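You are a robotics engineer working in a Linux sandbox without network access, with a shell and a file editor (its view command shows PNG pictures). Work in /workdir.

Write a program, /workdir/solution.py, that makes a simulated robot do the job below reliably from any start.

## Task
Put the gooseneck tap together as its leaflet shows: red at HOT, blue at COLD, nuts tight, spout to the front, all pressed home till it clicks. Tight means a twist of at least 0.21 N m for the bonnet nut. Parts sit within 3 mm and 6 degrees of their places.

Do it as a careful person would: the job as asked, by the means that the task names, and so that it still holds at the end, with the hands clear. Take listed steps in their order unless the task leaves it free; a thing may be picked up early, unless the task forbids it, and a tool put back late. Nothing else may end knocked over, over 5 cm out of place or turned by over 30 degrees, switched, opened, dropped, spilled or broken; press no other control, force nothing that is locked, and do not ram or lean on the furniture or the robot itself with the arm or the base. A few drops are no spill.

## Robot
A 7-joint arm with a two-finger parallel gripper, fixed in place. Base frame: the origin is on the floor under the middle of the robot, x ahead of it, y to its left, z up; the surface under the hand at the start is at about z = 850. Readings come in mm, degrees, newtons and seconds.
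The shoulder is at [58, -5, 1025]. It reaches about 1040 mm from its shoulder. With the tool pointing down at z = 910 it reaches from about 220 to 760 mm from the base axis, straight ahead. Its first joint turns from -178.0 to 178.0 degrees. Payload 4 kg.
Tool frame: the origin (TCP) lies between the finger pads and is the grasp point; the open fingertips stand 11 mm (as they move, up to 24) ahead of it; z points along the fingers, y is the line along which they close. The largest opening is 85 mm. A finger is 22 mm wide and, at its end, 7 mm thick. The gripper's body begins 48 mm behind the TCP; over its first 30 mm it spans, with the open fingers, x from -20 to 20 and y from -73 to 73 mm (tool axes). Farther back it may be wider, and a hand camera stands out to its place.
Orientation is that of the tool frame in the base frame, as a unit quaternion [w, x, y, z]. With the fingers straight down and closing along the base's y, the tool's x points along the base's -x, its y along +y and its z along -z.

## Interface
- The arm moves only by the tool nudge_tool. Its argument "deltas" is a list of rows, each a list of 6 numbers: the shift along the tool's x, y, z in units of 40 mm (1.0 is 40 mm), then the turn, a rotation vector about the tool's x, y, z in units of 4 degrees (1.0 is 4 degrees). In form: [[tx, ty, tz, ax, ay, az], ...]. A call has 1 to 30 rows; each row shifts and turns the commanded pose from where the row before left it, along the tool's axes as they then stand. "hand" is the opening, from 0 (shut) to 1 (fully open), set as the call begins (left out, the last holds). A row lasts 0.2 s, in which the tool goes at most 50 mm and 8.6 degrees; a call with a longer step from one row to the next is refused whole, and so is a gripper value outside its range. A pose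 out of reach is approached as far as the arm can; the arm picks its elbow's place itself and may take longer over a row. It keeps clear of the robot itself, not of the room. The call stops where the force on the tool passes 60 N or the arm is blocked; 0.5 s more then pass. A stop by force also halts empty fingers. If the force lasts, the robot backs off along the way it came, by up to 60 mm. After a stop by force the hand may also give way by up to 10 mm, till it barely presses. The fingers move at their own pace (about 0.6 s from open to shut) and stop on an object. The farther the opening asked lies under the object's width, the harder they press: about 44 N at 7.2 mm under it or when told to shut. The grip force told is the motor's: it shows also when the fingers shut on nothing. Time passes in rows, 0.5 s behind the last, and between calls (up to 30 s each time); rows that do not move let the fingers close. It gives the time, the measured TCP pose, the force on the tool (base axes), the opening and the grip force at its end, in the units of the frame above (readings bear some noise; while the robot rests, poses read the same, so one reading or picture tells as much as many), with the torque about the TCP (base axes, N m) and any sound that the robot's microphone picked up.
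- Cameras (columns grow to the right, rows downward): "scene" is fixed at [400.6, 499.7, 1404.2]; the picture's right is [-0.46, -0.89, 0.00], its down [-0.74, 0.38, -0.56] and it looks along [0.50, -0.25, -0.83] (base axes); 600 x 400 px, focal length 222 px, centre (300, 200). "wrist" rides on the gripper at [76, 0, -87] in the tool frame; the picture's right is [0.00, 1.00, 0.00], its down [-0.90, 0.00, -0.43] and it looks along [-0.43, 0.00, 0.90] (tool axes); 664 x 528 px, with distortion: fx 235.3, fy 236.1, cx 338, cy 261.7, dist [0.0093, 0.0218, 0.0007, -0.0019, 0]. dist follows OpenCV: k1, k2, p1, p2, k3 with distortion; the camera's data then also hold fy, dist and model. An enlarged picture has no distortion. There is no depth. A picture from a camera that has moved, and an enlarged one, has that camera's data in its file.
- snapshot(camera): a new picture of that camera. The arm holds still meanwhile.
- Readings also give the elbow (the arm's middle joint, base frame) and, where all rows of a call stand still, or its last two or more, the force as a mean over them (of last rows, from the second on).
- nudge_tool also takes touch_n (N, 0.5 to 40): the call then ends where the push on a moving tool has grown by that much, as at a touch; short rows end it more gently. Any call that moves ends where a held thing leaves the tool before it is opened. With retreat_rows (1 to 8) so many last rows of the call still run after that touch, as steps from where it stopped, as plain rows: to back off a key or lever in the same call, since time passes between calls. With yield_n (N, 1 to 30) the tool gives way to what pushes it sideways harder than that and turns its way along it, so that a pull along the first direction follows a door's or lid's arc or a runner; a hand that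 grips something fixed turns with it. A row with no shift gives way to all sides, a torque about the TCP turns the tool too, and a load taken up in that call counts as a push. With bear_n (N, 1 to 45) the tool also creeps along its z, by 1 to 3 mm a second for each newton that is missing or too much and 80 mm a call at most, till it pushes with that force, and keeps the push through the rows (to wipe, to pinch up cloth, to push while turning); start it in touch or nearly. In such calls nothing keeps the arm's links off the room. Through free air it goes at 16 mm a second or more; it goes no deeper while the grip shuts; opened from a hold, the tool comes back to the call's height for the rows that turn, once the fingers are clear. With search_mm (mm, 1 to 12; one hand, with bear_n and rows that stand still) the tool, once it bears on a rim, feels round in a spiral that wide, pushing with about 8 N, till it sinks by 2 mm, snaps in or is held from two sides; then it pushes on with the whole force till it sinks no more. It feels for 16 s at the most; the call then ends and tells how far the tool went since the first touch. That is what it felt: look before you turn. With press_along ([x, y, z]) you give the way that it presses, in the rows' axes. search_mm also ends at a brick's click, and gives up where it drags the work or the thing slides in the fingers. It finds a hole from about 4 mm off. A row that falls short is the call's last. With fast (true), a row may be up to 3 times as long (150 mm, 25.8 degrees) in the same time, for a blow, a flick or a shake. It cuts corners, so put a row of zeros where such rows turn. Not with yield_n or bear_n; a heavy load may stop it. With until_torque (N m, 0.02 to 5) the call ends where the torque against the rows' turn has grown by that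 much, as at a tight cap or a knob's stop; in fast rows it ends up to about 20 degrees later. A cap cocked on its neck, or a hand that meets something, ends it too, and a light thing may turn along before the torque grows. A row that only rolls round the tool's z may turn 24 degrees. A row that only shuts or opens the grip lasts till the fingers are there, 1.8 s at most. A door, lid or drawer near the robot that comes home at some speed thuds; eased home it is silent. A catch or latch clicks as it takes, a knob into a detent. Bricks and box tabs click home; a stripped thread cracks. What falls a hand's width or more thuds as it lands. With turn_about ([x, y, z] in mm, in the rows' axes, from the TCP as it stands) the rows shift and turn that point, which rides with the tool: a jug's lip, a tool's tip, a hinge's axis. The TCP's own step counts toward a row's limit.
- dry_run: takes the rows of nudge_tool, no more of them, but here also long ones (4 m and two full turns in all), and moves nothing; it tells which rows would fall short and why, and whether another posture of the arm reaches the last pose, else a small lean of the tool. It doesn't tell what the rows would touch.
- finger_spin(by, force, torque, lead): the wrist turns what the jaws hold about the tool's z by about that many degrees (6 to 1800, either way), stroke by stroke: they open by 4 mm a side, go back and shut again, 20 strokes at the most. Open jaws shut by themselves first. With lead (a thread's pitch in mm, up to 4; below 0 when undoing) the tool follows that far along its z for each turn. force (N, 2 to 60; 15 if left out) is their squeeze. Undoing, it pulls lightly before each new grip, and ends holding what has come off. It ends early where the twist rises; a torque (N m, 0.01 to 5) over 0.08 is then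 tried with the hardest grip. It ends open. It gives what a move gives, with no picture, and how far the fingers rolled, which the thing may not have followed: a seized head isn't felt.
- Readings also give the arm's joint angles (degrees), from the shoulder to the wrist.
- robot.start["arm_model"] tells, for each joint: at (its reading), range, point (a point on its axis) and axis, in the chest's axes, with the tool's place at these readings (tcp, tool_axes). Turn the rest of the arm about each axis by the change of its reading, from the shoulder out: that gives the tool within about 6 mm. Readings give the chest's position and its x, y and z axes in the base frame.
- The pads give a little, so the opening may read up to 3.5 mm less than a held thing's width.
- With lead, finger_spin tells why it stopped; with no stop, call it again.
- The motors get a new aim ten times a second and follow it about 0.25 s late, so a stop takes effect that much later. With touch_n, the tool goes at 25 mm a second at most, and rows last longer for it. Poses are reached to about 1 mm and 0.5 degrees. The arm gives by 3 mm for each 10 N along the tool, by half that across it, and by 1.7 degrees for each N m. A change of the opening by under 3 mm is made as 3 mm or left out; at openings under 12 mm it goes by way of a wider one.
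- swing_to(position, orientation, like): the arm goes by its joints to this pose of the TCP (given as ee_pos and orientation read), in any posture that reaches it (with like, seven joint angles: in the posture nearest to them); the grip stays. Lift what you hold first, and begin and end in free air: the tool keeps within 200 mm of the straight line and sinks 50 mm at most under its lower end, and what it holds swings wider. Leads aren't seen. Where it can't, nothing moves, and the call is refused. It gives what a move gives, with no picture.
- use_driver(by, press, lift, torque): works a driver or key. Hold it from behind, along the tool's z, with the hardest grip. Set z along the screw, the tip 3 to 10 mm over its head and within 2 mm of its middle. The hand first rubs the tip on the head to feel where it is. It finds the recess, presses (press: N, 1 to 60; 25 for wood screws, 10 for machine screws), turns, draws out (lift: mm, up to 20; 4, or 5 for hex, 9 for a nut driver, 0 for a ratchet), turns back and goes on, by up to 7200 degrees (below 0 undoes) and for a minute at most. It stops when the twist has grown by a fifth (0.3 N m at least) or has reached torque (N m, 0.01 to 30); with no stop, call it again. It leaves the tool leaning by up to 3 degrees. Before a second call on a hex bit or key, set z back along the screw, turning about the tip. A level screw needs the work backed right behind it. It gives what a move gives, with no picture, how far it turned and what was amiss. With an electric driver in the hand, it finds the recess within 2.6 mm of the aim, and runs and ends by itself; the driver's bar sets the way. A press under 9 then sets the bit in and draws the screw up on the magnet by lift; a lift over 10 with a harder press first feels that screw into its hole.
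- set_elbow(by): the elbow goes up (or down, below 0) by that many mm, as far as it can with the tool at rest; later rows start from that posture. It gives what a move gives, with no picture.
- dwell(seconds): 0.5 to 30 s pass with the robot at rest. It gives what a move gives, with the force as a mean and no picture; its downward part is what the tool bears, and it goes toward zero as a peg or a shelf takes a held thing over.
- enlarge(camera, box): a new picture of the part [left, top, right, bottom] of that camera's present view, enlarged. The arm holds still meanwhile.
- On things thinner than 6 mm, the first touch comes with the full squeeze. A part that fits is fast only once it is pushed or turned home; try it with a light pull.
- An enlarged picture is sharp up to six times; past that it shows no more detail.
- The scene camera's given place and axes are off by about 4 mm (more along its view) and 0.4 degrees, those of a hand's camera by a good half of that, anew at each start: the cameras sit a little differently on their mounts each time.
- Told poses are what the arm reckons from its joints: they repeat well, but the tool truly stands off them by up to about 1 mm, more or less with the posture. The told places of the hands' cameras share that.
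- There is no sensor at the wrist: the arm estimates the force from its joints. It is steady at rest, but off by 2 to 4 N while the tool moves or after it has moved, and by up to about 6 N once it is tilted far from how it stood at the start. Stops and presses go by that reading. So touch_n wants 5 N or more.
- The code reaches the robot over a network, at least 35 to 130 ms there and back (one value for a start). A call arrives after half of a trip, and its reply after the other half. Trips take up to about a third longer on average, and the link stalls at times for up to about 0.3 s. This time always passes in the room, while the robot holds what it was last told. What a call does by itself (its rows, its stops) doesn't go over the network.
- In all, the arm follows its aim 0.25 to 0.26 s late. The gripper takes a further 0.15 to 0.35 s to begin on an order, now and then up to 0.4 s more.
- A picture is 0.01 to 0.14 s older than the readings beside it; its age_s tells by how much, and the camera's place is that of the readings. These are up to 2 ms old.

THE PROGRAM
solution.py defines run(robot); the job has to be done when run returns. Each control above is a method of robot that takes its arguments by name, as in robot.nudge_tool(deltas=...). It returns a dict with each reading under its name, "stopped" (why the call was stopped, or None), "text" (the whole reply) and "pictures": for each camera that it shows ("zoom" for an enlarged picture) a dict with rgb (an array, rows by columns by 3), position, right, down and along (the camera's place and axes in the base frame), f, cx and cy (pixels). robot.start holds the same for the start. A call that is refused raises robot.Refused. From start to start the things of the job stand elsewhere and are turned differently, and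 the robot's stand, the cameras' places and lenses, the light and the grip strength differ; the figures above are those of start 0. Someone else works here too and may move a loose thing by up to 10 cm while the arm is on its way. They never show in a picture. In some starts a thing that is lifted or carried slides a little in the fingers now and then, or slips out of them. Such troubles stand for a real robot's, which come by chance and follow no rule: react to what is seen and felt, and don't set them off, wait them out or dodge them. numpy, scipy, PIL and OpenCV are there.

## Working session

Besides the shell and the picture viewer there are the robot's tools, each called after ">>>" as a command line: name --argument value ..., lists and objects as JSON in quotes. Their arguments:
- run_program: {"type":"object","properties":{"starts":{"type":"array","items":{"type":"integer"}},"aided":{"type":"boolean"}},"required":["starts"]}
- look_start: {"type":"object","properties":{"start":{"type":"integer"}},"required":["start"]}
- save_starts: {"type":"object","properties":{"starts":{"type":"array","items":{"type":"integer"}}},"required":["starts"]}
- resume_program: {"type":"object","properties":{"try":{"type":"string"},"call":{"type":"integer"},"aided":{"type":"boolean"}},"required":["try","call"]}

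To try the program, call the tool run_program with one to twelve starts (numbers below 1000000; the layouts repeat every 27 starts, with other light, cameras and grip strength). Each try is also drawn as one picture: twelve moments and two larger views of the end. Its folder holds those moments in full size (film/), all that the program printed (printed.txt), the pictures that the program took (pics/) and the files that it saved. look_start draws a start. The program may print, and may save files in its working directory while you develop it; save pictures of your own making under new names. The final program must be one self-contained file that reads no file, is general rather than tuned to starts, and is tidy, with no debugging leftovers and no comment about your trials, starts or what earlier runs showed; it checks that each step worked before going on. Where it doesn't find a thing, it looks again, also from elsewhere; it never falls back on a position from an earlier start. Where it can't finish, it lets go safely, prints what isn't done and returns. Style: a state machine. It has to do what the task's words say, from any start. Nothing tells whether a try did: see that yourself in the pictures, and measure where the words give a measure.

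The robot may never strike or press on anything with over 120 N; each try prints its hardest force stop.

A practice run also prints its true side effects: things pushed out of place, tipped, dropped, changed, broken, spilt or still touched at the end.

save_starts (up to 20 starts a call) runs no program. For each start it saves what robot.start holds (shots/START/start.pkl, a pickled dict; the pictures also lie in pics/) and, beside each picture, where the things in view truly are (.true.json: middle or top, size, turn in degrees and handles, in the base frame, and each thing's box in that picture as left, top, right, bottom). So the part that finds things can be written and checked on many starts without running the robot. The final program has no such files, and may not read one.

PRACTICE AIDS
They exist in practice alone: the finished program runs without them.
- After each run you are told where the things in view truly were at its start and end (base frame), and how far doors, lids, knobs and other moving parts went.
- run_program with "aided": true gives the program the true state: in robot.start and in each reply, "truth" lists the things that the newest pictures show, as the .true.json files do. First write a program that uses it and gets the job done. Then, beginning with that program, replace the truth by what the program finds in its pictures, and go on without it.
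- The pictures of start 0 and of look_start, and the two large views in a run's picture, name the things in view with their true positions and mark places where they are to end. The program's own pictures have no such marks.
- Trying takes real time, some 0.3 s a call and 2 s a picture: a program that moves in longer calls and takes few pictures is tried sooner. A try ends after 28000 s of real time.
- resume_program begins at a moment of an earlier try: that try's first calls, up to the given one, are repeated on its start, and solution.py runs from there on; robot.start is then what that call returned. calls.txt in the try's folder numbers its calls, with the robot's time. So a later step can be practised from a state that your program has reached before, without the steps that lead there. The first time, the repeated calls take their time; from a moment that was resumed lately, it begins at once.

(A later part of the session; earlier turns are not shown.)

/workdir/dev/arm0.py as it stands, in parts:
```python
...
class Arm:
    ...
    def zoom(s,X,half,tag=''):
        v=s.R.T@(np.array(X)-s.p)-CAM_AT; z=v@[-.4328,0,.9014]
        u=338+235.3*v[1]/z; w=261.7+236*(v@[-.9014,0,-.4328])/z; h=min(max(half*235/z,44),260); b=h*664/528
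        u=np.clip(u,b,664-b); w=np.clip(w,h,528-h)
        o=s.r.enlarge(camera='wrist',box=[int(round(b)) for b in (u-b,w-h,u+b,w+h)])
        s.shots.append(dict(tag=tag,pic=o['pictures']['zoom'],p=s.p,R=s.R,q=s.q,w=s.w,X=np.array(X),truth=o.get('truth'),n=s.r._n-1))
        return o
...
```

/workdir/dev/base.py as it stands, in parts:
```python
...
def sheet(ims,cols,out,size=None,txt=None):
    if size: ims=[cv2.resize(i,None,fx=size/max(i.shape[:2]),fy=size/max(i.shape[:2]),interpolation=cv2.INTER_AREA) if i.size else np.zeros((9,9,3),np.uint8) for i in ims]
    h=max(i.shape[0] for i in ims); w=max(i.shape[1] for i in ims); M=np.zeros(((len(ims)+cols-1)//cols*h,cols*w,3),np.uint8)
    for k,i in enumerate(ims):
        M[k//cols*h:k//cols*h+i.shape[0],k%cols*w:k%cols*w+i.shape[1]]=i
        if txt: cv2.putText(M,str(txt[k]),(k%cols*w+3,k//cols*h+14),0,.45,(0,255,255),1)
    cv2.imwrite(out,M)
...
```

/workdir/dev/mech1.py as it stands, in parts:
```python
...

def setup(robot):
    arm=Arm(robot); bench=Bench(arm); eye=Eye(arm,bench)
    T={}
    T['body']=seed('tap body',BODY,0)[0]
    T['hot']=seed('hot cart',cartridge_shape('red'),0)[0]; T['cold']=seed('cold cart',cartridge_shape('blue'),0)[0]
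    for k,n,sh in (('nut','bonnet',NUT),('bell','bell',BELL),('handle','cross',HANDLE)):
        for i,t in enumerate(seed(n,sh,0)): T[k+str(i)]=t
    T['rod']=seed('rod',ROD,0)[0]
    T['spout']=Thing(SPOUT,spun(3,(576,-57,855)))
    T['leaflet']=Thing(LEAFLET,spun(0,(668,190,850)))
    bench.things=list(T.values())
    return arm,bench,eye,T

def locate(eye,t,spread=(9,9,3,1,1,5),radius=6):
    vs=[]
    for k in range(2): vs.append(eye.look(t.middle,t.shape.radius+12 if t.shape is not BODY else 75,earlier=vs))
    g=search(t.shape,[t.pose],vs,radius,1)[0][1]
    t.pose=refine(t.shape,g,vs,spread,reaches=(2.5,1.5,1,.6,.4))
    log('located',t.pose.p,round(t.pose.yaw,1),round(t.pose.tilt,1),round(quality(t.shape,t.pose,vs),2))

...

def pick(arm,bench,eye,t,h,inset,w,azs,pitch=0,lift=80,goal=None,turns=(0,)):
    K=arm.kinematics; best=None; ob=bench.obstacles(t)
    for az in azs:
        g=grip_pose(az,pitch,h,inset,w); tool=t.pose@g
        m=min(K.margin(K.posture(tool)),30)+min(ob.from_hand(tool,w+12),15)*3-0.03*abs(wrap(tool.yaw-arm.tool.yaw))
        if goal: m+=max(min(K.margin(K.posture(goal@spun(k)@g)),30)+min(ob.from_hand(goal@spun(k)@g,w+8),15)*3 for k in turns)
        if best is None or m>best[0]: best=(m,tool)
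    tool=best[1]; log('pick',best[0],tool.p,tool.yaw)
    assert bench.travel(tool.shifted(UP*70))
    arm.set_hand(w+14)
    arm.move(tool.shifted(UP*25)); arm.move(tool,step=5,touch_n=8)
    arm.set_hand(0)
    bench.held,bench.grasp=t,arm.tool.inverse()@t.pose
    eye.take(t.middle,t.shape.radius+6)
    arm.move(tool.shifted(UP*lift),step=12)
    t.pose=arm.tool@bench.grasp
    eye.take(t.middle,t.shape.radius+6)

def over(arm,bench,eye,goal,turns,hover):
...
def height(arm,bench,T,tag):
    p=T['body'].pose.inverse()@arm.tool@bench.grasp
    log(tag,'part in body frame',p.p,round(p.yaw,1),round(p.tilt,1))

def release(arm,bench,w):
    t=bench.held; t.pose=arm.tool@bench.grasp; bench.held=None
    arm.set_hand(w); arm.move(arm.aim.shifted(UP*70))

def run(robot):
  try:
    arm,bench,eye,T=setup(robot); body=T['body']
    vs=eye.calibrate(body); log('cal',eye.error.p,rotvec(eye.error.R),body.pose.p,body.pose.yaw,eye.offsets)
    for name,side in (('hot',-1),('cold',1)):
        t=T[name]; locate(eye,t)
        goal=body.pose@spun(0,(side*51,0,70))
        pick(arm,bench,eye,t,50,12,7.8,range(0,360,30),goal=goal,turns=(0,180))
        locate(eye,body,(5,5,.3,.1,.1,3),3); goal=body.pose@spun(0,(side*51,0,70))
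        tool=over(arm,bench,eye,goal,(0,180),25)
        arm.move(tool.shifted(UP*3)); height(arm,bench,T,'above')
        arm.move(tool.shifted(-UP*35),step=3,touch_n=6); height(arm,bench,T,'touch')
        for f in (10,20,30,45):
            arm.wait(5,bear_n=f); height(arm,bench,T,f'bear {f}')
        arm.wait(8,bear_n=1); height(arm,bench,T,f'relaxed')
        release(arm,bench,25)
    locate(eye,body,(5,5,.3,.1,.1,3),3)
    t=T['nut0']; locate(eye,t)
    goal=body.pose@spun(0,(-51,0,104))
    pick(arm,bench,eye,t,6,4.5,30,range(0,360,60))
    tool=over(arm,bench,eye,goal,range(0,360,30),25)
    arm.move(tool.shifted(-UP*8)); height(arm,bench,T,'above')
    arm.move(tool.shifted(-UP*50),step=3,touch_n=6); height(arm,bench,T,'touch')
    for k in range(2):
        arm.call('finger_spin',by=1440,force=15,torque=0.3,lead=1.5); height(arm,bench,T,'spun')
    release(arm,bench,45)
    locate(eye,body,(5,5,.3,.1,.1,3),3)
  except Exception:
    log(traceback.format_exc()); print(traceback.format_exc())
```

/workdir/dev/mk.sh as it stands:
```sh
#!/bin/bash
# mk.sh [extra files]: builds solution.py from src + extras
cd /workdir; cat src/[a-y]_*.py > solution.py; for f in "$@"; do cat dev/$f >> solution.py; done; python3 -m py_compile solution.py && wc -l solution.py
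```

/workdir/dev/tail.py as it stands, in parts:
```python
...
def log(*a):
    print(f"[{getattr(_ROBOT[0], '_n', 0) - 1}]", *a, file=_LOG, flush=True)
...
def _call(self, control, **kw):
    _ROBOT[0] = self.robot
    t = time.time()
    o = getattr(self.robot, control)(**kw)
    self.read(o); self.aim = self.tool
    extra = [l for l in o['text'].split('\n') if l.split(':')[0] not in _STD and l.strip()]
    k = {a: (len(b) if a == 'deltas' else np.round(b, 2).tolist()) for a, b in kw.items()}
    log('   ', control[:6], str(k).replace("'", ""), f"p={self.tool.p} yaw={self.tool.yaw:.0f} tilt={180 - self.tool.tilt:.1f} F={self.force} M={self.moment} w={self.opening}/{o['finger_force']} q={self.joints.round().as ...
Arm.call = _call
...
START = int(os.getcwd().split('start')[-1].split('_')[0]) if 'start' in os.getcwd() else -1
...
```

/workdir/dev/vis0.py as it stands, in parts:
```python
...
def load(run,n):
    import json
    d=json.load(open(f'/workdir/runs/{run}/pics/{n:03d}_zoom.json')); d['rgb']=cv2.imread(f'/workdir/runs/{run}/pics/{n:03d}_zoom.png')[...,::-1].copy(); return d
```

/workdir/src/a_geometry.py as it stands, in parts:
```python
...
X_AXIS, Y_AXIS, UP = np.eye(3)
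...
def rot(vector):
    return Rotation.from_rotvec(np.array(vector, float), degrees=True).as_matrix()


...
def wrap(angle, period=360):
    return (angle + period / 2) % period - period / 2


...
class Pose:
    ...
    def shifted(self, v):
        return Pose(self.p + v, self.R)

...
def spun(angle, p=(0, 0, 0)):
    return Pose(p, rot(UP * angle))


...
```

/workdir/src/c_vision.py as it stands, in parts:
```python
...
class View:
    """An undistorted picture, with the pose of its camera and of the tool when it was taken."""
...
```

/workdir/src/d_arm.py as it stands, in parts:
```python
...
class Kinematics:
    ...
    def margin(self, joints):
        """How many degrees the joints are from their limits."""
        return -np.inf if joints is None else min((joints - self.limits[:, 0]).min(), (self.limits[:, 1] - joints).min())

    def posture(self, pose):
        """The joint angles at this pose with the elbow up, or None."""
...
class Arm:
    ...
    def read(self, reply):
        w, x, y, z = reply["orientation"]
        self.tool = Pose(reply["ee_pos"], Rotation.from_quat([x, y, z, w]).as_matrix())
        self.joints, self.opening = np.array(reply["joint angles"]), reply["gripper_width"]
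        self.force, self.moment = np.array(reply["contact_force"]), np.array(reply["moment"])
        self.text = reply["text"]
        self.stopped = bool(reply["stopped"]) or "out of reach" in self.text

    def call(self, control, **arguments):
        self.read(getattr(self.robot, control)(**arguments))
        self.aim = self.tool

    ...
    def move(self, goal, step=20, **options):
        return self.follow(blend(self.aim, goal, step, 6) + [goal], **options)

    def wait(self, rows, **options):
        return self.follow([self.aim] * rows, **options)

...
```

View /workdir/dev/m1.png

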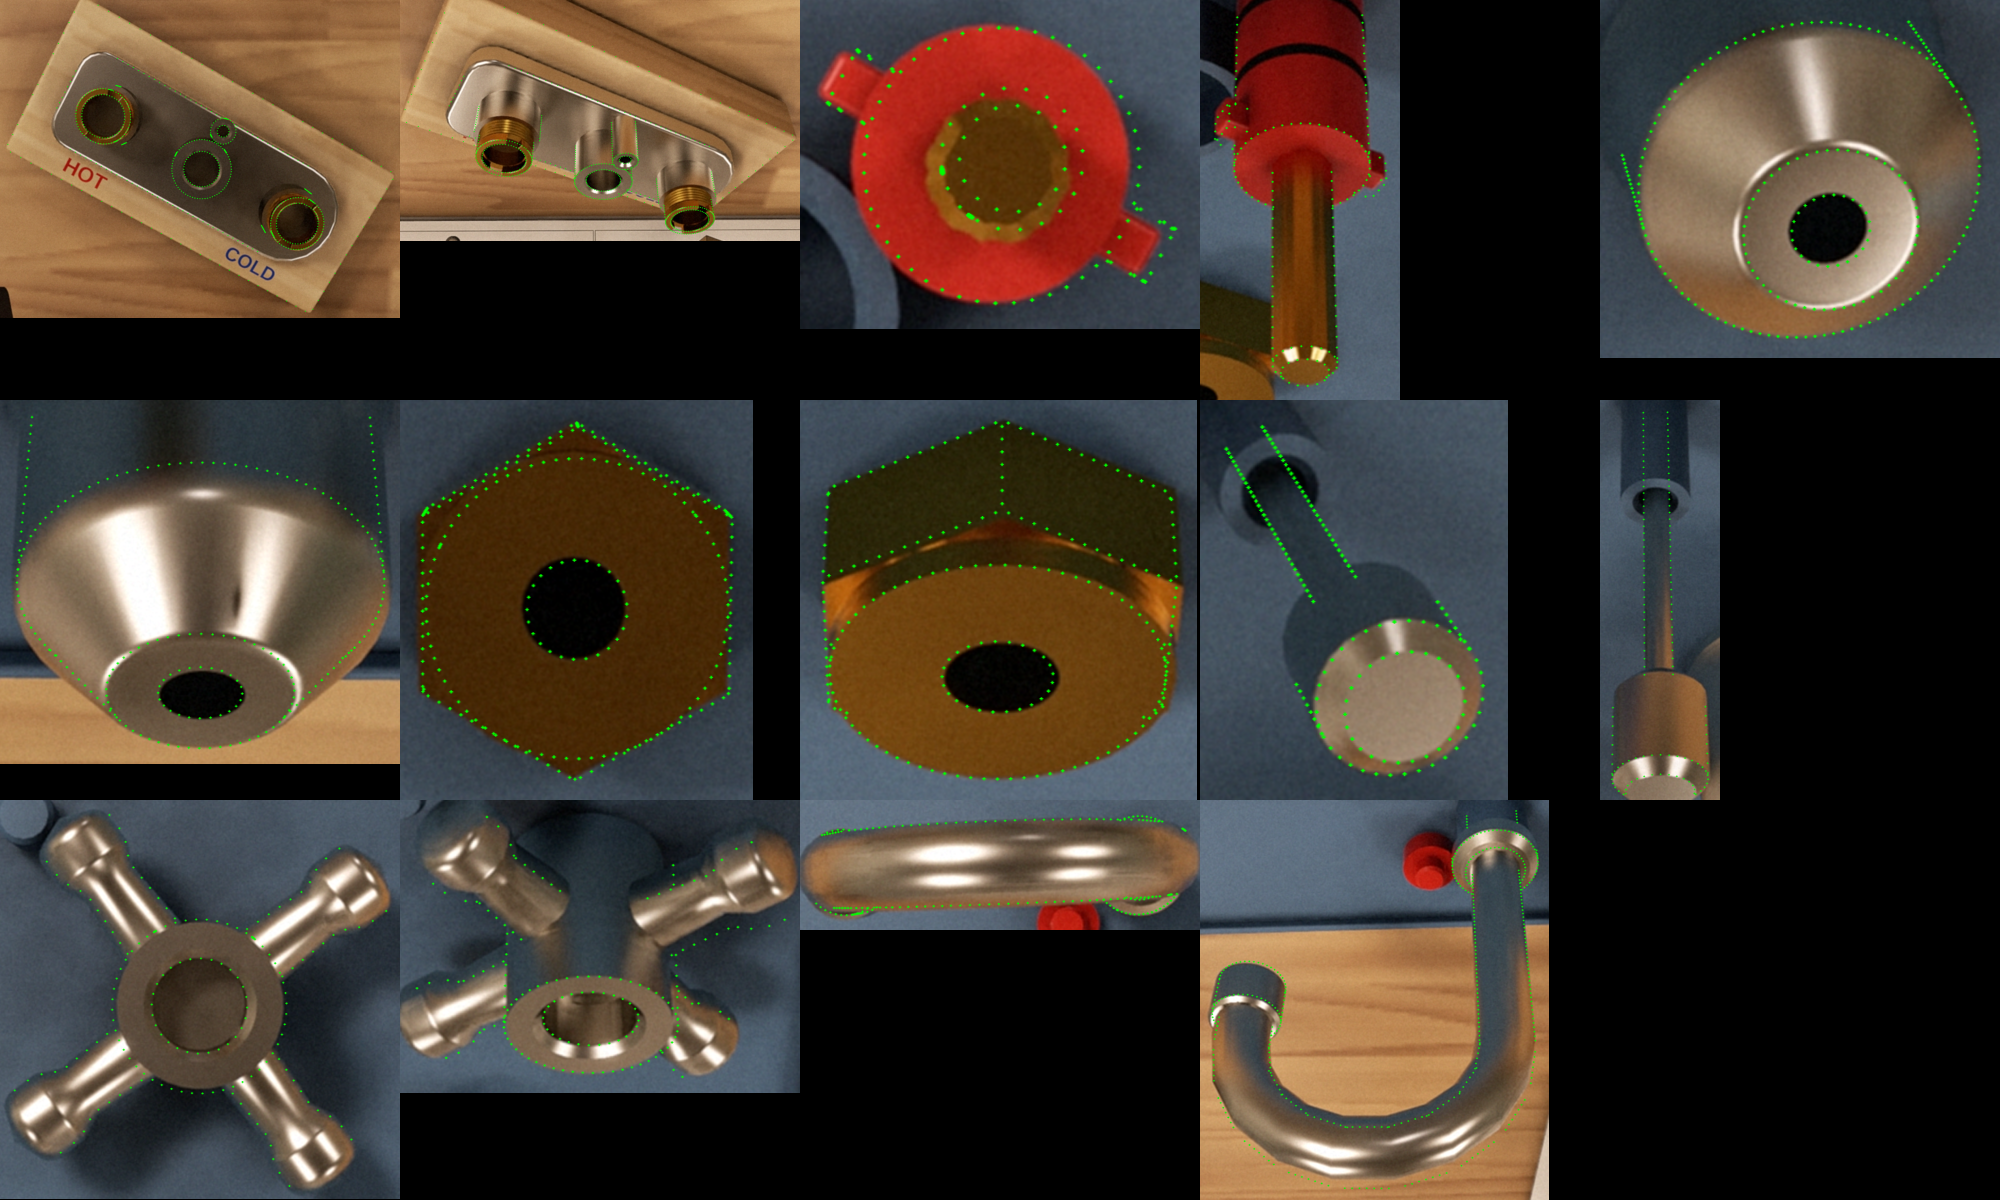

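```bash
cd /workdir/runs/007_start0; ls pics | grep png | tr '\n' ' '; grep enlarge calls.txt | tr '\n' ';'
```

```text
000_scene.png 000_wrist.png 005_zoom.png 008_zoom.png 010_zoom.png 013_zoom.png 015_zoom.png 018_zoom.png 020_zoom.png 023_zoom.png 030_zoom.png 033_zoom.png 035_zoom.png 037_zoom.png 043_zoom.png 058_zoom.png 062_zoom.png 071_zoom.png 073_zoom.png 076_zoom.png 078_zoom.png 081_zoom.png 094_zoom.png 096_zoom.png 099_zoom.png 101_zoom.png 108_zoom.png 110_zoom.png 112_zoom.png 123_zoom.png 125_zoom.png 4 11.7 s enlarge;6 15.6 s enlarge;8 18.6 s enlarge;10 22.1 s enlarge;12 24.5 s enlarge;14 28.0 s enlarge;16 32.1 s enlarge;18 34.0 s enlarge;24 43.0 s enlarge;26 45.4 s enlarge;28 48.4 s enlarge;30 50.3 s enlarge;34 61.5 s enlarge;46 79.2 s enlarge;49 89.6 s enlarge;56 99.7 s enlarge;58 102.0 s enlarge;60 105.6 s enlarge;62 107.6 s enlarge;64 111.3 s enlarge;75 127.8 s enlarge;77 130.2 s enlarge;79 132.7 s enlarge;81 134.7 s enlarge;87 142.9 s enlarge;89 145.3 s enlarge;91 148.1 s enlarge;99 250.3 s enlarge;101 252.6 s enlarge;
```

```bash
cd /workdir/dev; cat >> base.py <<'E'
def rundir(run):
    return run if run.startswith('/') else sorted(glob.glob(f'/workdir/runs/{run}*'))[-1]
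class Views(dict):
    def __init__(s,run):
        d=rundir(run); s.info={}; V=pickle.load(open(d+'/views.pkl','rb'))
        files=sorted(glob.glob(d+'/pics/*_zoom.png'),key=lambda f:int(f.split('/')[-1].split('_')[0]))
        if len(files)!=len(V): print('files',len(files),'views',len(V)); files=files[-len(V):]
        for v,f in zip(V,files): s.info[v['n']]=(v,f)
    def __missing__(s,n):
        v,f=s.info[n]; s[n]=View(dict(rgb=cv2.imread(f)[...,::-1].copy(),f=v['f'],cx=v['c'][0],cy=v['c'][1]),Pose(*v['camera']),Pose(*v['tool']),v['w']); s[n].point=v['point']; return s[n]
E
cat > show.py <<'E'
from base import *
V=Views(sys.argv[1]); ns=[int(a) for a in sys.argv[2:]]
sheet([V[n].rgb[...,::-1] for n in ns],min(len(ns),4 if len(ns)>9 else 3),'/workdir/dev/m1.png',400 if len(ns)>9 else 500,txt=ns)
E
python3 show.py 007 24 26 34 64 77 87 89 91 99
```

```text
(no output)
```

View /workdir/dev/m1.png

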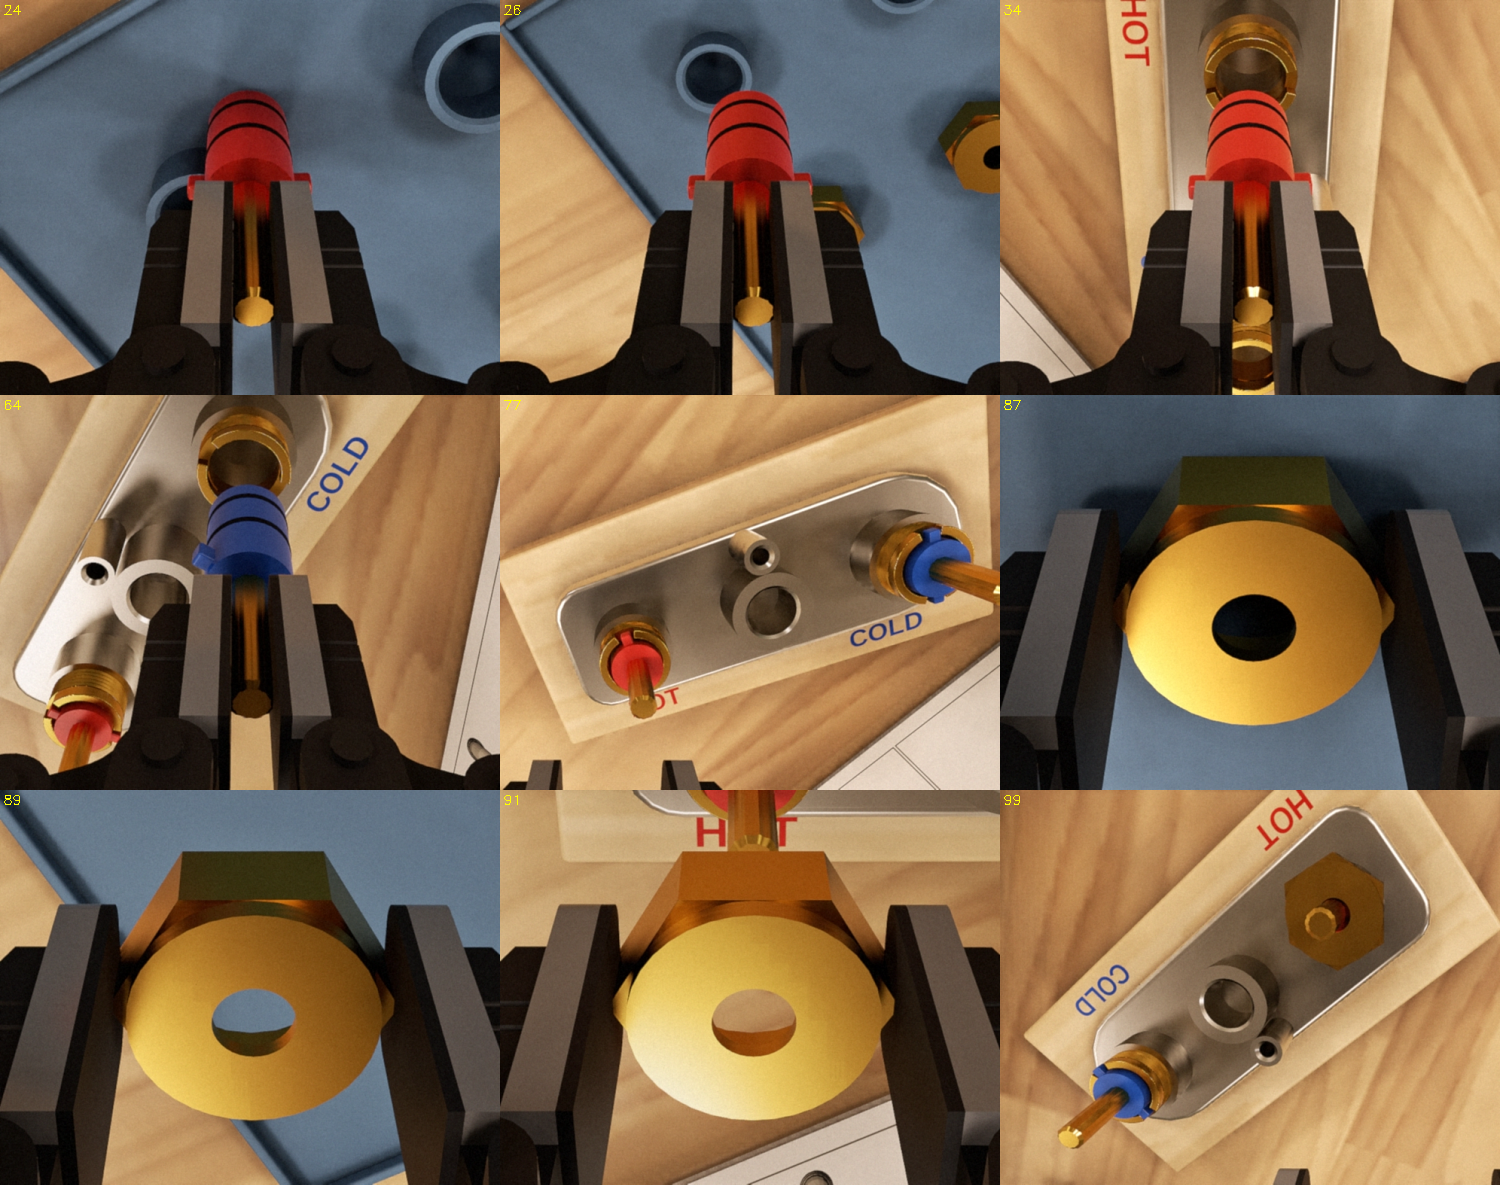

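```bash
cd /workdir/dev; python3 - <<'E'
s=open('mech1.py').read()
head=s[:s.index('def run(robot)')]
head=head.replace("def pick(arm,bench,eye,t,h,inset,w,azs,pitch=0,","def pick(arm,bench,eye,t,h,inset,w,azs,pitches=(0,),").replace("    for az in azs:\n","    for az,pitch in itertools.product(azs,pitches):\n")
head=head.replace("-0.03*abs(wrap(tool.yaw-arm.tool.yaw))\n        if goal","-0.03*abs(wrap(tool.yaw-arm.tool.yaw))-.5*abs(pitch)+min(K.margin(K.posture(tool.shifted(UP*lift))),10)\n        if goal")
head=head.replace("def setup(robot):\n","""def setup(robot):
    if 'arm_model' not in robot.start:
        st=pickle.load(open(f'/workdir/shots/{START}/start.pkl','rb')); robot.start['arm_model']=st['arm_model']; robot.start['pictures']=st['pictures']
""")
open('mechlib.py','w').write(head+'''
def press(arm,bench,T,forces):
    for f in forces:
        arm.wait(4,bear_n=f,press_along=(arm.tool.R.T@-UP).tolist()); height(arm,bench,T,f'bear {f}')
def restore(robot):
    arm,bench,eye,T=setup(robot); body=T['body']
    eye.error=Pose([-2.31,-3.23,3.7],rot([-0.23,0.09,-0.08])); bench.table=851.03; body.pose=spun(60.75,[548.8,195.5,851.1]); eye.offsets=[np.array([2.15,.1,.25])]*5
    T['hot'].pose=body.pose@spun(0,(-51,0,42)); T['cold'].pose=body.pose@spun(0,(51,0,42)); T['nut0'].pose=body.pose@spun(0,(-51,0,62))
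    return arm,bench,eye,T,body
''')
open('mech2.py','w').write('''
def run(robot):
  try:
    arm,bench,eye,T,body=restore(robot)
    t=T['nut1']; locate(eye,t)
    goal=body.pose@spun(0,(51,0,104))
    pick(arm,bench,eye,t,6,4.5,30,range(30,360,60))
    tool=over(arm,bench,eye,goal,range(0,360,30),25)
    arm.move(tool.shifted(-UP*25)); height(arm,bench,T,'above')
    arm.move(tool.shifted(-UP*50),step=3,touch_n=6); height(arm,bench,T,'touch')
    for k in range(3):
        arm.call('finger_spin',by=1440,force=15,torque=0.3,lead=1.75); height(arm,bench,T,'spun')
        if arm.stopped: break
    release(arm,bench,45)
    for name,side in (('bell0',-1),('bell1',1)):
        t=T[name]; locate(eye,t)
        goal=body.pose@spun(0,(side*51,0,40))
        pick(arm,bench,eye,t,23,10,43,range(0,360,20),(0,-12,-24,12,24),lift=60,goal=goal,turns=range(0,360,60))
        tool=over(arm,bench,eye,goal,range(0,360,20),85)
        arm.move(tool.shifted(UP*25)); height(arm,bench,T,'above')
        arm.move(tool.shifted(-UP*10),step=3,touch_n=6); height(arm,bench,T,'touch')
        press(arm,bench,T,(10,20,30,40,1))
        release(arm,bench,53)
    t=T['rod']; locate(eye,t,(9,9,3,3,3,5))
    goal=body.pose@spun(0,(0,20.5,42))
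    pick(arm,bench,eye,t,70,9,14,range(0,360,20),(0,-12,12),lift=60,goal=goal,turns=range(0,360,60))
    tool=over(arm,bench,eye,goal,range(0,360,20),70)
    arm.move(tool.shifted(UP*28)); height(arm,bench,T,'above')
    arm.move(tool.shifted(-UP*35),step=3,touch_n=6); height(arm,bench,T,'touch')
    press(arm,bench,T,(10,20,30,40,1))
    release(arm,bench,26)
    locate(eye,body,(5,5,.3,.1,.1,3),3)
  except Exception:
    log(traceback.format_exc()); print(traceback.format_exc())
''')
E
sed -i "s/o\['stopped'\] or '', extra or '')/(o['stopped'] or '')[:60], [l[:150] for l in extra if not l.startswith(('stopped', 'mean force'))] or '')/" tail.py
./mk.sh tail.py mechlib.py mech2.py
```

```text
985 solution.py
```

>>> resume_program --try "007_start0" --call 101

```text
start 0: the program ran to its end; ended at 253 s after 0 calls; force stops 0; side effects: none; picture: runs/008_start0/film.png
truly, at the start (base frame, mm): tap body middle [548.0, 195.0, 885.0], turned 61.0 degrees; hot cartridge middle [414.0, 434.0, 886.0], turned 151.0 degrees; bell cover middle [568.0, 507.0, 877.0], turned 155.0 degrees; cold cartridge middle [398.0, 247.0, 881.0], turned 138.0 degrees; bell cover middle [543.0, 592.0, 877.0], turned 67.0 degrees; drain pull rod middle [461.0, 560.0, 894.0], turned -90.0 degrees; bonnet nut middle [500.0, 415.0, 862.0], turned -90.0 degrees; cross handle middle [449.0, -11.0, 867.0], turned -143.0 degrees; bonnet nut middle [500.0, 485.0, 862.0], turned -90.0 degrees; cross handle middle [363.0, -128.0, 863.0], turned -21.0 degrees; cold button middle [608.0, -10.0, 864.0], turned 90.0 degrees; gooseneck spout middle [576.0, -91.0, 924.0], turned 0.0 degrees; tap trim tray middle [498.0, -107.0, 863.0], turned -90.0 degrees; gooseneck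 tap leaflet middle [765.0, 190.0, 983.0], turned -90.0 degrees
truly, at the end (base frame, mm): tap body middle [548.0, 195.0, 885.0], turned 61.0 degrees; hot cartridge middle [524.0, 151.0, 923.0], turned -118.0 degrees; bell cover middle [568.0, 507.0, 877.0], turned 155.0 degrees; cold cartridge middle [574.0, 240.0, 923.0], turned 60.0 degrees; bell cover middle [543.0, 592.0, 877.0], turned 67.0 degrees; drain pull rod middle [461.0, 560.0, 894.0], turned -90.0 degrees; bonnet nut middle [523.0, 151.0, 919.0], turned -97.0 degrees; cross handle middle [449.0, -11.0, 867.0], turned -143.0 degrees; bonnet nut middle [500.0, 485.0, 862.0], turned -90.0 degrees; cross handle middle [363.0, -128.0, 863.0], turned -21.0 degrees; cold button middle [608.0, -10.0, 864.0], turned 90.0 degrees; gooseneck spout middle [576.0, -91.0, 924.0], turned 0.0 degrees; gooseneck tap leaflet middle [765.0, 190.0, 983.0], turned -90.0 degrees; tap parts tray middle [500.0, 490.0, 864.0], turned -90.0 degrees; tap trim tray middle [498.0, -107.0, 863.0], turned -90.0 degrees; battery charger middle [945.0, 385.0, 869.0], turned -90.0 degrees
truly, parts that move: uv sanitizer lid turns from 0 (shut) to 105 (open) degrees: -0 at the start, -0 to -0 on the way, -0 at the end; saturday lid of the weekly pill box turns from 0 (shut) to 120 (open) degrees: -0 at the start, -0 to -0 on the way, -0 at the end; friday lid of the weekly pill box turns from 0 (shut) to 120 (open) degrees: -0 at the start, -0 to -0 on the way, -0 at the end; thursday lid of the weekly pill box turns from 0 (shut) to 120 (open) degrees: -0 at the start, -0 to -0 on the way, -0 at the end
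Traceback (most recent call last):
  File "solution.py", line 955, in run
    arm,bench,eye,T,body=restore(robot)
                         ~~~~~~~^^^^^^^
  File "solution.py", line 948, in restore
    arm,bench,eye,T=setup(robot); body=T['body']
                    ~~~~~^^^^^^^
  File "solution.py", line 883, in setup
    arm=Arm(robot); bench=Bench(arm); eye=Eye(arm,bench)
                                          ~~~^^^^^^^^^^^
  File "solution.py", line 751, in __init__
    self.lens = arm.robot.start["pictures"]["wrist"]
                ~~~~~~~~~~~~~~~~~~~~~~~~~~~^^^^^^^^^
KeyError: 'wrist'
```

```bash
cd /workdir/dev; sed -i "s/if 'arm_model' not in robot.start:/if 'wrist' not in robot.start.get('pictures',{}):/; s/robot.start\['arm_model'\]=st\['arm_model'\]/robot.start.setdefault('arm_model',st['arm_model'])/" mechlib.py; ./mk.sh tail.py mechlib.py mech2.py
```

```text
985 solution.py
```

>>> resume_program --try "007_start0" --call 101

```text
start 0: the program ran to its end; ended at 507 s after 93 calls; force stops 0; side effects: none; picture: runs/009_start0/film.png
truly, at the start (base frame, mm): tap body middle [548.0, 195.0, 885.0], turned 61.0 degrees; hot cartridge middle [414.0, 434.0, 886.0], turned 151.0 degrees; bell cover middle [568.0, 507.0, 877.0], turned 155.0 degrees; cold cartridge middle [398.0, 247.0, 881.0], turned 138.0 degrees; bell cover middle [543.0, 592.0, 877.0], turned 67.0 degrees; drain pull rod middle [461.0, 560.0, 894.0], turned -90.0 degrees; bonnet nut middle [500.0, 415.0, 862.0], turned -90.0 degrees; cross handle middle [449.0, -11.0, 867.0], turned -143.0 degrees; bonnet nut middle [500.0, 485.0, 862.0], turned -90.0 degrees; cross handle middle [363.0, -128.0, 863.0], turned -21.0 degrees; cold button middle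 [608.0, -10.0, 864.0], turned 90.0 degrees; gooseneck spout middle [576.0, -91.0, 924.0], turned 0.0 degrees; tap trim tray middle [498.0, -107.0, 863.0], turned -90.0 degrees; gooseneck tap leaflet middle [765.0, 190.0, 983.0], turned -90.0 degrees
truly, at the end (base frame, mm): tap body middle [548.0, 195.0, 885.0], turned 60.0 degrees; hot cartridge middle [524.0, 151.0, 923.0], turned -118.0 degrees; bell cover middle [523.0, 151.0, 914.0], turned 145.0 degrees; cold cartridge middle [574.0, 240.0, 923.0], turned 60.0 degrees; bell cover middle [573.0, 240.0, 914.0], turned 65.0 degrees; drain pull rod middle [531.0, 207.0, 931.0], turned -103.0 degrees; bonnet nut middle [523.0, 151.0, 919.0], turned -97.0 degrees; cross handle middle [449.0, -11.0, 867.0], turned -143.0 degrees; hot button middle [591.0, -76.0, 862.0], turned 169.0 degrees; bonnet nut middle [573.0, 240.0, 919.0], turned 101.0 degrees; cross handle middle [363.0, -128.0, 863.0], turned -21.0 degrees; cold button middle [608.0, -10.0, 864.0], turned 90.0 degrees; gooseneck spout middle [576.0, -91.0, 924.0], turned 0.0 degrees; gooseneck tap leaflet middle [765.0, 190.0, 983.0], turned -90.0 degrees; tap trim tray middle [498.0, -107.0, 863.0], turned -90.0 degrees; tap parts tray middle [500.0, 490.0, 864.0], turned -90.0 degrees
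truly, parts that move: saturday lid of the weekly pill box turns from 0 (shut) to 120 (open) degrees: -0 at the start, -0 to -0 on the way, -0 at the end; friday lid of the weekly pill box turns from 0 (shut) to 120 (open) degrees: -0 at the start, -0 to -0 on the way, -0 at the end; thursday lid of the weekly pill box turns from 0 (shut) to 120 (open) degrees: -0 at the start, -0 to -0 on the way, -0 at the end
```

```bash
cd /workdir/runs/009_start0; grep -vE "nudge_ .deltas: [0-9]+\} .*s +$|picture|set_el" log.txt | cut -c1-300
```

```text
[4] located [500.21 485.79 857.  ] -89.8 1.2 0.73
[4] pick 83.5915462188536 [500.13 485.24 882.24] -179.82513875913043
[6]     nudge_ {deltas: 2, hand: 0.52} p=[500.5 484.7 951.6] yaw=-180 tilt=1.2 F=[-0.4  0.1  2.2] M=[-0.05  0.08  0.12] w=45.1/0.0 q=[ 50  53   8  40  -7  86 -44] 0.6s  
[8]     nudge_ {deltas: 7, touch_n: 8} p=[501.1 485.  881.8] yaw=-180 tilt=1.3 F=[-0.9  1.   2.9] M=[-0.13 -0.24 -0.11] w=45.1/0.0 q=[ 50  55   8  49  -7  76 -44] 1.3s  
[9]     nudge_ {deltas: 2, hand: 0.0} p=[501.1 485.1 882.1] yaw=-180 tilt=1.3 F=[-0.8  1.1  2.8] M=[-0.11 -0.22 -0.11] w=30.0/43.9 q=[ 50  55   8  49  -7  76 -44] 1.8s  
[12] over 74.98274770824379 [574.69 239.86 980.21] -179.30905768009782
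[15] above part in body frame [51.67 -0.53 78.59] -149.9 0.1
[16]     nudge_ {deltas: 10, touch_n: 6} p=[575.6 240.3 947.2] yaw=-179 tilt=0.2 F=[ 1.5 -0.2  1.9] M=[0.01 0.23 0.05] w=30.0/43.3 q=[ 30  40   9  68  -6  73 -20] 2.8s stopped in row 6: the force on the tool changed by as much a 
[16] touch part in body frame [51.9  -0.63 70.99] -150.0 0.2
[17]     finger {by: 1440, force: 15, torque: 0.3, lead: 1.75} p=[573.6 240.  940.7] yaw=21 tilt=0.5 F=[-0.5  0.5  1. ] M=[-0.07 -0.16  0.03] w=45.1/0.0 q=[  44   43   39   70  -27   76 -166] 86.3s  ['fingers rolled: 880.0', 'strokes: 6']
[17] spun part in body frame [51.8  -0.56 64.5 ] 50.0 0.5
[18]     finger {by: 1440, force: 15, torque: 0.3, lead: 1.75} p=[573.8 239.9 939. ] yaw=-168 tilt=1.2 F=[3.4 1.4 0.9] M=[-0.1   0.52  0.01] w=45.1/0.2 q=[ 23  39  -3  70   2  69 -14] 69.0s the twist at the wrist rose to the torque asked for ['fingers rolled: 361.0', 'strokes: 5']
[18] spun part in body frame [50.89  0.39 62.78] -138.9 1.3
[19]     nudge_ {deltas: 2, hand: 0.53} p=[573.8 239.9 939. ] yaw=-168 tilt=1.2 F=[3.4 1.3 0.8] M=[-0.09  0.53  0.  ] w=45.1/0.0 q=[ 23  39  -3  70   2  69 -14] 1.0s  
[24] located [568.99 506.83 856.67] -205.0 1.3 0.65
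[24] pick 137.09769286871085 [567.16 505.45 891.71] -125.01326756657836
[26]     nudge_ {deltas: 2, hand: 0.67} p=[567.9 505.6 961.8] yaw=-125 tilt=11.4 F=[ 1.2 -2.2  2.2] M=[ 0.24  0.08 -0.06] w=57.1/0.0 q=[ 42  55 -10  37   7  78   8] 0.9s  
[28]     nudge_ {deltas: 6, touch_n: 8} p=[567.1 505.6 891.5] yaw=-125 tilt=11.4 F=[ 1.6 -1.1  0.3] M=[0.08 0.19 0.04] w=57.1/0.1 q=[41 56 -9 46  8 66  7] 1.1s  
[29]     nudge_ {deltas: 2, hand: 0.0} p=[567.  505.7 891.8] yaw=-125 tilt=11.4 F=[ 1.8 -1.3  0.2] M=[0.05 0.19 0.08] w=43.9/42.9 q=[41 56 -9 46  8 66  7] 2.1s  
[32] over 59.08387631677415 [521.85 149.61 926.21] -139.2760160397677
[35] above part in body frame [-50.4   -0.21  64.98] 80.1 0.2
[36]     nudge_ {deltas: 13, touch_n: 6} p=[522.6 150.  928.8] yaw=-139 tilt=12.1 F=[0.6 0.9 0.6] M=[-0.24  0.07  0.21] w=43.9/43.9 q=[  8  24  -9 101  -2  44  26] 4.5s stopped in row 11: the force on the tool changed by as much  
[36] touch part in body frame [-50.28  -0.62  42.59] 80.1 0.3
[37]     nudge_ {deltas: 4, bear_n: 10, press_along: [-0.21, -0.01, 0.98]} p=[522.7 150.1 928.7] yaw=-139 tilt=12.3 F=[-1.8 -0.6  9.4] M=[-0.25 -0.08 -0.01] w=43.9/43.0 q=[  8  24  -9 101  -2  44  26] 3.1s  
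[37] bear 10 part in body frame [-50.03  -0.75  42.5 ] 80.0 0.5
[38]     nudge_ {deltas: 4, bear_n: 20, press_along: [-0.21, -0.01, 0.98]} p=[522.5 150.  928.3] yaw=-139 tilt=12.5 F=[-5.  -1.7 20.1] M=[-0.18  0.09 -0.05] w=43.9/43.7 q=[  8  24  -9 101  -2  44  26] 3.5s  
[38] bear 20 part in body frame [-50.07  -0.56  42.11] 80.0 0.5
[39]     nudge_ {deltas: 4, bear_n: 30, press_along: [-0.22, -0.0, 0.98]} p=[523.3 150.5 925.9] yaw=-139 tilt=12.8 F=[-6.8 -1.  26.7] M=[-0.08  0.07 -0.09] w=43.7/41.8 q=[  8  24  -9 102  -2  43  26] 3.8s  
[39] bear 30 part in body frame [-49.09  -1.05  39.72] 79.9 0.8
[40]     nudge_ {deltas: 4, bear_n: 40, press_along: [-0.22, -0.0, 0.98]} p=[524.5 151.6 916.7] yaw=-139 tilt=13.0 F=[-5.8 -0.2 33.3] M=[0.18 0.46 0.14] w=44.4/43.1 q=[  8  25 -10 102  -2  41  26] 3.3s  
[40] bear 40 part in body frame [-47.4   -1.5   30.53] 80.0 1.0
[41]     nudge_ {deltas: 4, bear_n: 1, press_along: [-0.22, -0.0, 0.97]} p=[522.9 150.3 917.1] yaw=-139 tilt=12.0 F=[1.6 1.3 0.9] M=[-0.01 -0.03 -0.13] w=44.4/43.8 q=[  8  25  -9 102  -2  43  26] 3.0s  
[41] bear 1 part in body frame [-49.84  -0.49  30.89] 80.1 0.2
[42]     nudge_ {deltas: 2, hand: 0.62} p=[522.4 150.  916.7] yaw=-139 tilt=12.0 F=[-0.6  0.  -0.1] M=[ 0.12 -0.06 -0.12] w=53.3/0.0 q=[  8  25  -9 102  -2  42  26] 1.6s  
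[47] located [545.23 593.55 856.77] 66.8 2.5 0.64
[47] pick 126.0553319311473 [539.44 590.59 890.74] -153.12984737802947
[49]     nudge_ {deltas: 2, hand: 0.67} p=[539.7 590.6 960.7] yaw=-153 tilt=26.5 F=[-0.6 -0.6  1.8] M=[ 0.1   0.14 -0.07] w=57.1/0.0 q=[ 57  51   3  49  12  57 -33] 0.9s  
[51]     nudge_ {deltas: 6, touch_n: 8} p=[539.3 590.6 889.7] yaw=-153 tilt=26.5 F=[2.  1.7 0.6] M=[-0.14  0.54 -0.03] w=57.1/0.0 q=[ 58  54   4  56  12  48 -35] 1.1s  
[52]     nudge_ {deltas: 2, hand: 0.0} p=[539.4 590.8 890.7] yaw=-153 tilt=26.5 F=[2.3 1.8 2.8] M=[-0.27  0.56 -0.04] w=43.9/43.5 q=[ 58  54   4  56  12  48 -35] 2.0s  
[55] over 60.29857711428077 [569.03 238.44 925.29] -159.25704497137616
[58] above part in body frame [51.31 -0.12 64.71] -0.1 0.1
[59]     nudge_ {deltas: 13, touch_n: 6} p=[569.5 238.7 928.4] yaw=-159 tilt=24.4 F=[1.9 2.4 1.7] M=[-0.18  0.12  0.09] w=43.9/43.5 q=[ 26  26   0 101   5  28  -9] 5.9s stopped in row 10: the force on the tool changed by as much  
[59] touch part in body frame [51.64 -0.46 43.15] -0.2 0.4
[60]     nudge_ {deltas: 4, bear_n: 10, press_along: [-0.41, 0.0, 0.91]} p=[569.6 238.7 928.3] yaw=-159 tilt=24.4 F=[1.4 1.8 9. ] M=[-0.08  0.09  0.06] w=43.9/43.2 q=[ 26  26   0 101   4  28  -9] 3.2s  
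[60] bear 10 part in body frame [51.69 -0.55 43.05] -0.2 0.4
[61]     nudge_ {deltas: 4, bear_n: 20, press_along: [-0.41, 0.0, 0.91]} p=[570.2 238.8 927.8] yaw=-160 tilt=24.7 F=[-2.4 -0.5 19.7] M=[-0.18  0.18 -0.04] w=43.9/43.9 q=[ 26  26   0 101   4  28  -9] 3.2s  
[61] bear 20 part in body frame [52.21 -1.08 42.57] -0.3 0.7
[62]     nudge_ {deltas: 4, bear_n: 30, press_along: [-0.42, 0.0, 0.91]} p=[570.9 239.  926.7] yaw=-159 tilt=25.3 F=[-3.6 -0.9 29.4] M=[-0.22  0.28 -0.09] w=43.9/42.8 q=[ 26  26   0 102   4  26  -9] 3.6s  
[62] bear 30 part in body frame [53.12 -1.74 41.54] -0.2 1.4
[63]     nudge_ {deltas: 4, bear_n: 40, press_along: [-0.43, 0.01, 0.9]} p=[572.7 239.9 918.1] yaw=-159 tilt=25.6 F=[-1.  -0.3 32.2] M=[-0.33  0.25 -0.17] w=43.9/43.6 q=[ 26  27   0 103   5  24  -9] 3.6s  
[63] bear 40 part in body frame [54.86 -3.08 32.97] -0.0 1.7
[64]     nudge_ {deltas: 4, bear_n: 1, press_along: [-0.43, 0.0, 0.9]} p=[571.5 239.4 918.6] yaw=-159 tilt=24.0 F=[8.2 3.1 2.7] M=[-0.19  0.66 -0.06] w=43.9/43.3 q=[ 26  27   0 101   4  27  -9] 3.8s  
[64] bear 1 part in body frame [53.04 -1.76 33.32] -0.0 0.1
[65]     nudge_ {deltas: 2, hand: 0.62} p=[571.5 239.3 918.6] yaw=-159 tilt=23.9 F=[2.7 0.9 3.2] M=[-0.2   0.61 -0.04] w=53.3/0.2 q=[ 26  28   0 101   4  28  -9] 2.8s  
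[70] located [460.13 560.81 856.59] -90.0 1.9 0.67
[70] pick 153.71896500112084 [460.9  558.38 941.76] -130.02962945249143
[72]     nudge_ {deltas: 2, hand: 0.33} p=[ 461.5  558.  1012.6] yaw=-130 tilt=11.0 F=[1.  0.4 0.8] M=[0.11 0.1  0.09] w=28.1/0.1 q=[51 49 -9 39  7 81 -7] 0.9s  
[74]     nudge_ {deltas: 7, touch_n: 8} p=[460.8 558.9 942.1] yaw=-130 tilt=11.0 F=[ 1.7 -0.8  1. ] M=[0.23 0.26 0.11] w=28.1/0.0 q=[51 50 -9 50  7 69 -8] 1.4s  
[75]     nudge_ {deltas: 2, hand: 0.0} p=[460.7 558.9 942. ] yaw=-130 tilt=11.0 F=[ 1.5 -0.8  1. ] M=[0.24 0.24 0.13] w=13.9/44.3 q=[51 50 -9 50  7 69 -8] 1.4s  
[78] over 74.72373235331438 [528.36 203.96 978.48] -139.29307095379198
[81] above part in body frame [ 0.12 20.59 70.21] -160.1 0.2
[82]     nudge_ {deltas: 23, touch_n: 6} p=[529.1 204.3 978.6] yaw=-139 tilt=12.1 F=[ 1.1  0.7 -0.4] M=[0.06 0.01 0.06] w=13.9/43.8 q=[15 23 -8 92  0 54 18] 4.4s stopped in row 13: the force on the tool changed by as much  
[82] touch part in body frame [ 0.46 19.91 42.11] -160.1 0.1
[83]     nudge_ {deltas: 4, bear_n: 10, press_along: [-0.21, -0.0, 0.98]} p=[529.2 204.6 978.6] yaw=-139 tilt=12.5 F=[ 0.7 -0.6  9.1] M=[ 0.11  0.1  -0.01] w=13.9/43.7 q=[15 23 -8 92  0 53 18] 2.7s  
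[83] bear 10 part in body frame [ 1.18 19.38 42.14] -160.0 0.5
[84]     nudge_ {deltas: 4, bear_n: 20, press_along: [-0.22, -0.01, 0.98]} p=[530.7 205.9 978.4] yaw=-139 tilt=13.1 F=[ 0.1  0.8 19.1] M=[ 0.17  0.27 -0.05] w=13.9/44.2 q=[15 23 -8 92  0 52 18] 2.8s  
[84] bear 20 part in body frame [ 3.81 18.29 41.98] -160.1 1.0
[85]     nudge_ {deltas: 4, bear_n: 30, press_along: [-0.23, -0.01, 0.97]} p=[530.7 205.9 977.4] yaw=-139 tilt=13.5 F=[-1.3 -0.6 27.9] M=[ 0.07  0.12 -0.08] w=13.9/43.9 q=[15 23 -8 93 -1 52 19] 2.8s  
[85] bear 30 part in body frame [ 4.43 18.21 41.01] -160.0 1.3
[86]     nudge_ {deltas: 4, bear_n: 40, press_along: [-0.23, -0.01, 0.97]} p=[531.8 206.6 967.2] yaw=-139 tilt=13.7 F=[-2.   0.2 31.8] M=[0.06 0.13 0.19] w=13.7/43.8 q=[15 24 -9 94 -1 50 19] 2.9s  
[86] bear 40 part in body frame [ 5.83 17.37 30.83] -160.0 1.6
[87]     nudge_ {deltas: 4, bear_n: 1, press_along: [-0.24, -0.01, 0.97]} p=[529.7 205.  966.8] yaw=-139 tilt=12.5 F=[3.6 2.2 1.5] M=[0.14 0.02 0.01] w=13.7/44.0 q=[15 24 -8 93  0 51 18] 2.8s  
[87] bear 1 part in body frame [ 1.87 19.51 30.33] -160.0 0.3
[88]     nudge_ {deltas: 2, hand: 0.31} p=[528.7 204.6 965.9] yaw=-139 tilt=11.8 F=[0.7 1.5 0.6] M=[-0.07  0.12  0.14] w=25.9/0.0 q=[15 24 -8 92  0 52 18] 2.9s  
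[93] located [548.93 195.72 851.26] 60.3 0.0 0.31
```

```bash
cd /workdir; ls pics runs/003_start0/pics | grep -v json | tr '\n' ' '; cd dev; python3 - <<'E'
from base import *
fs=sorted(glob.glob('/workdir/runs/003_start0/pics/*zoom.png'))
sheet([cv2.imread(f) for f in fs],6,'m1.png',250,txt=[f.split('/')[-1][:3] for f in fs])
E
```

```text
pics:  runs/003_start0/pics: 000_scene.png 000_wrist.png 002_wrist.png 003_zoom.png 004_zoom.png 005_zoom.png 006_zoom.png 007_zoom.png 
```

View /workdir/dev/m1.png

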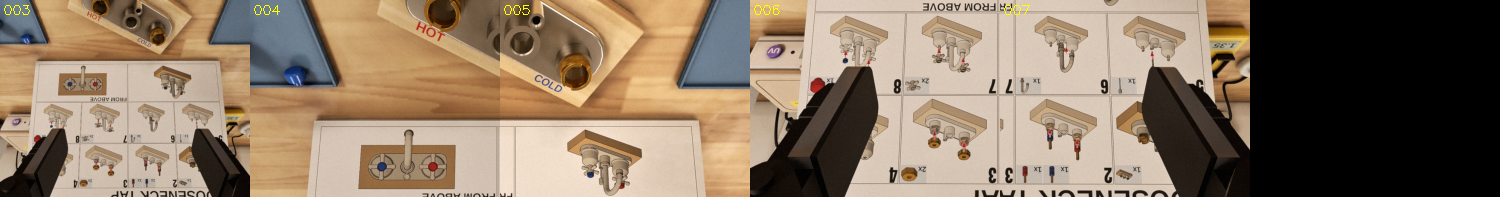

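```bash
cd /workdir/dev; python3 - <<'E'
from base import *
sheet([cv2.imread(f'/workdir/runs/003_start0/pics/00{n}_zoom.png')[::-1,::-1] for n in (7,6,5,4)],2,'m1.png')
E
```

```text
(no output)
```

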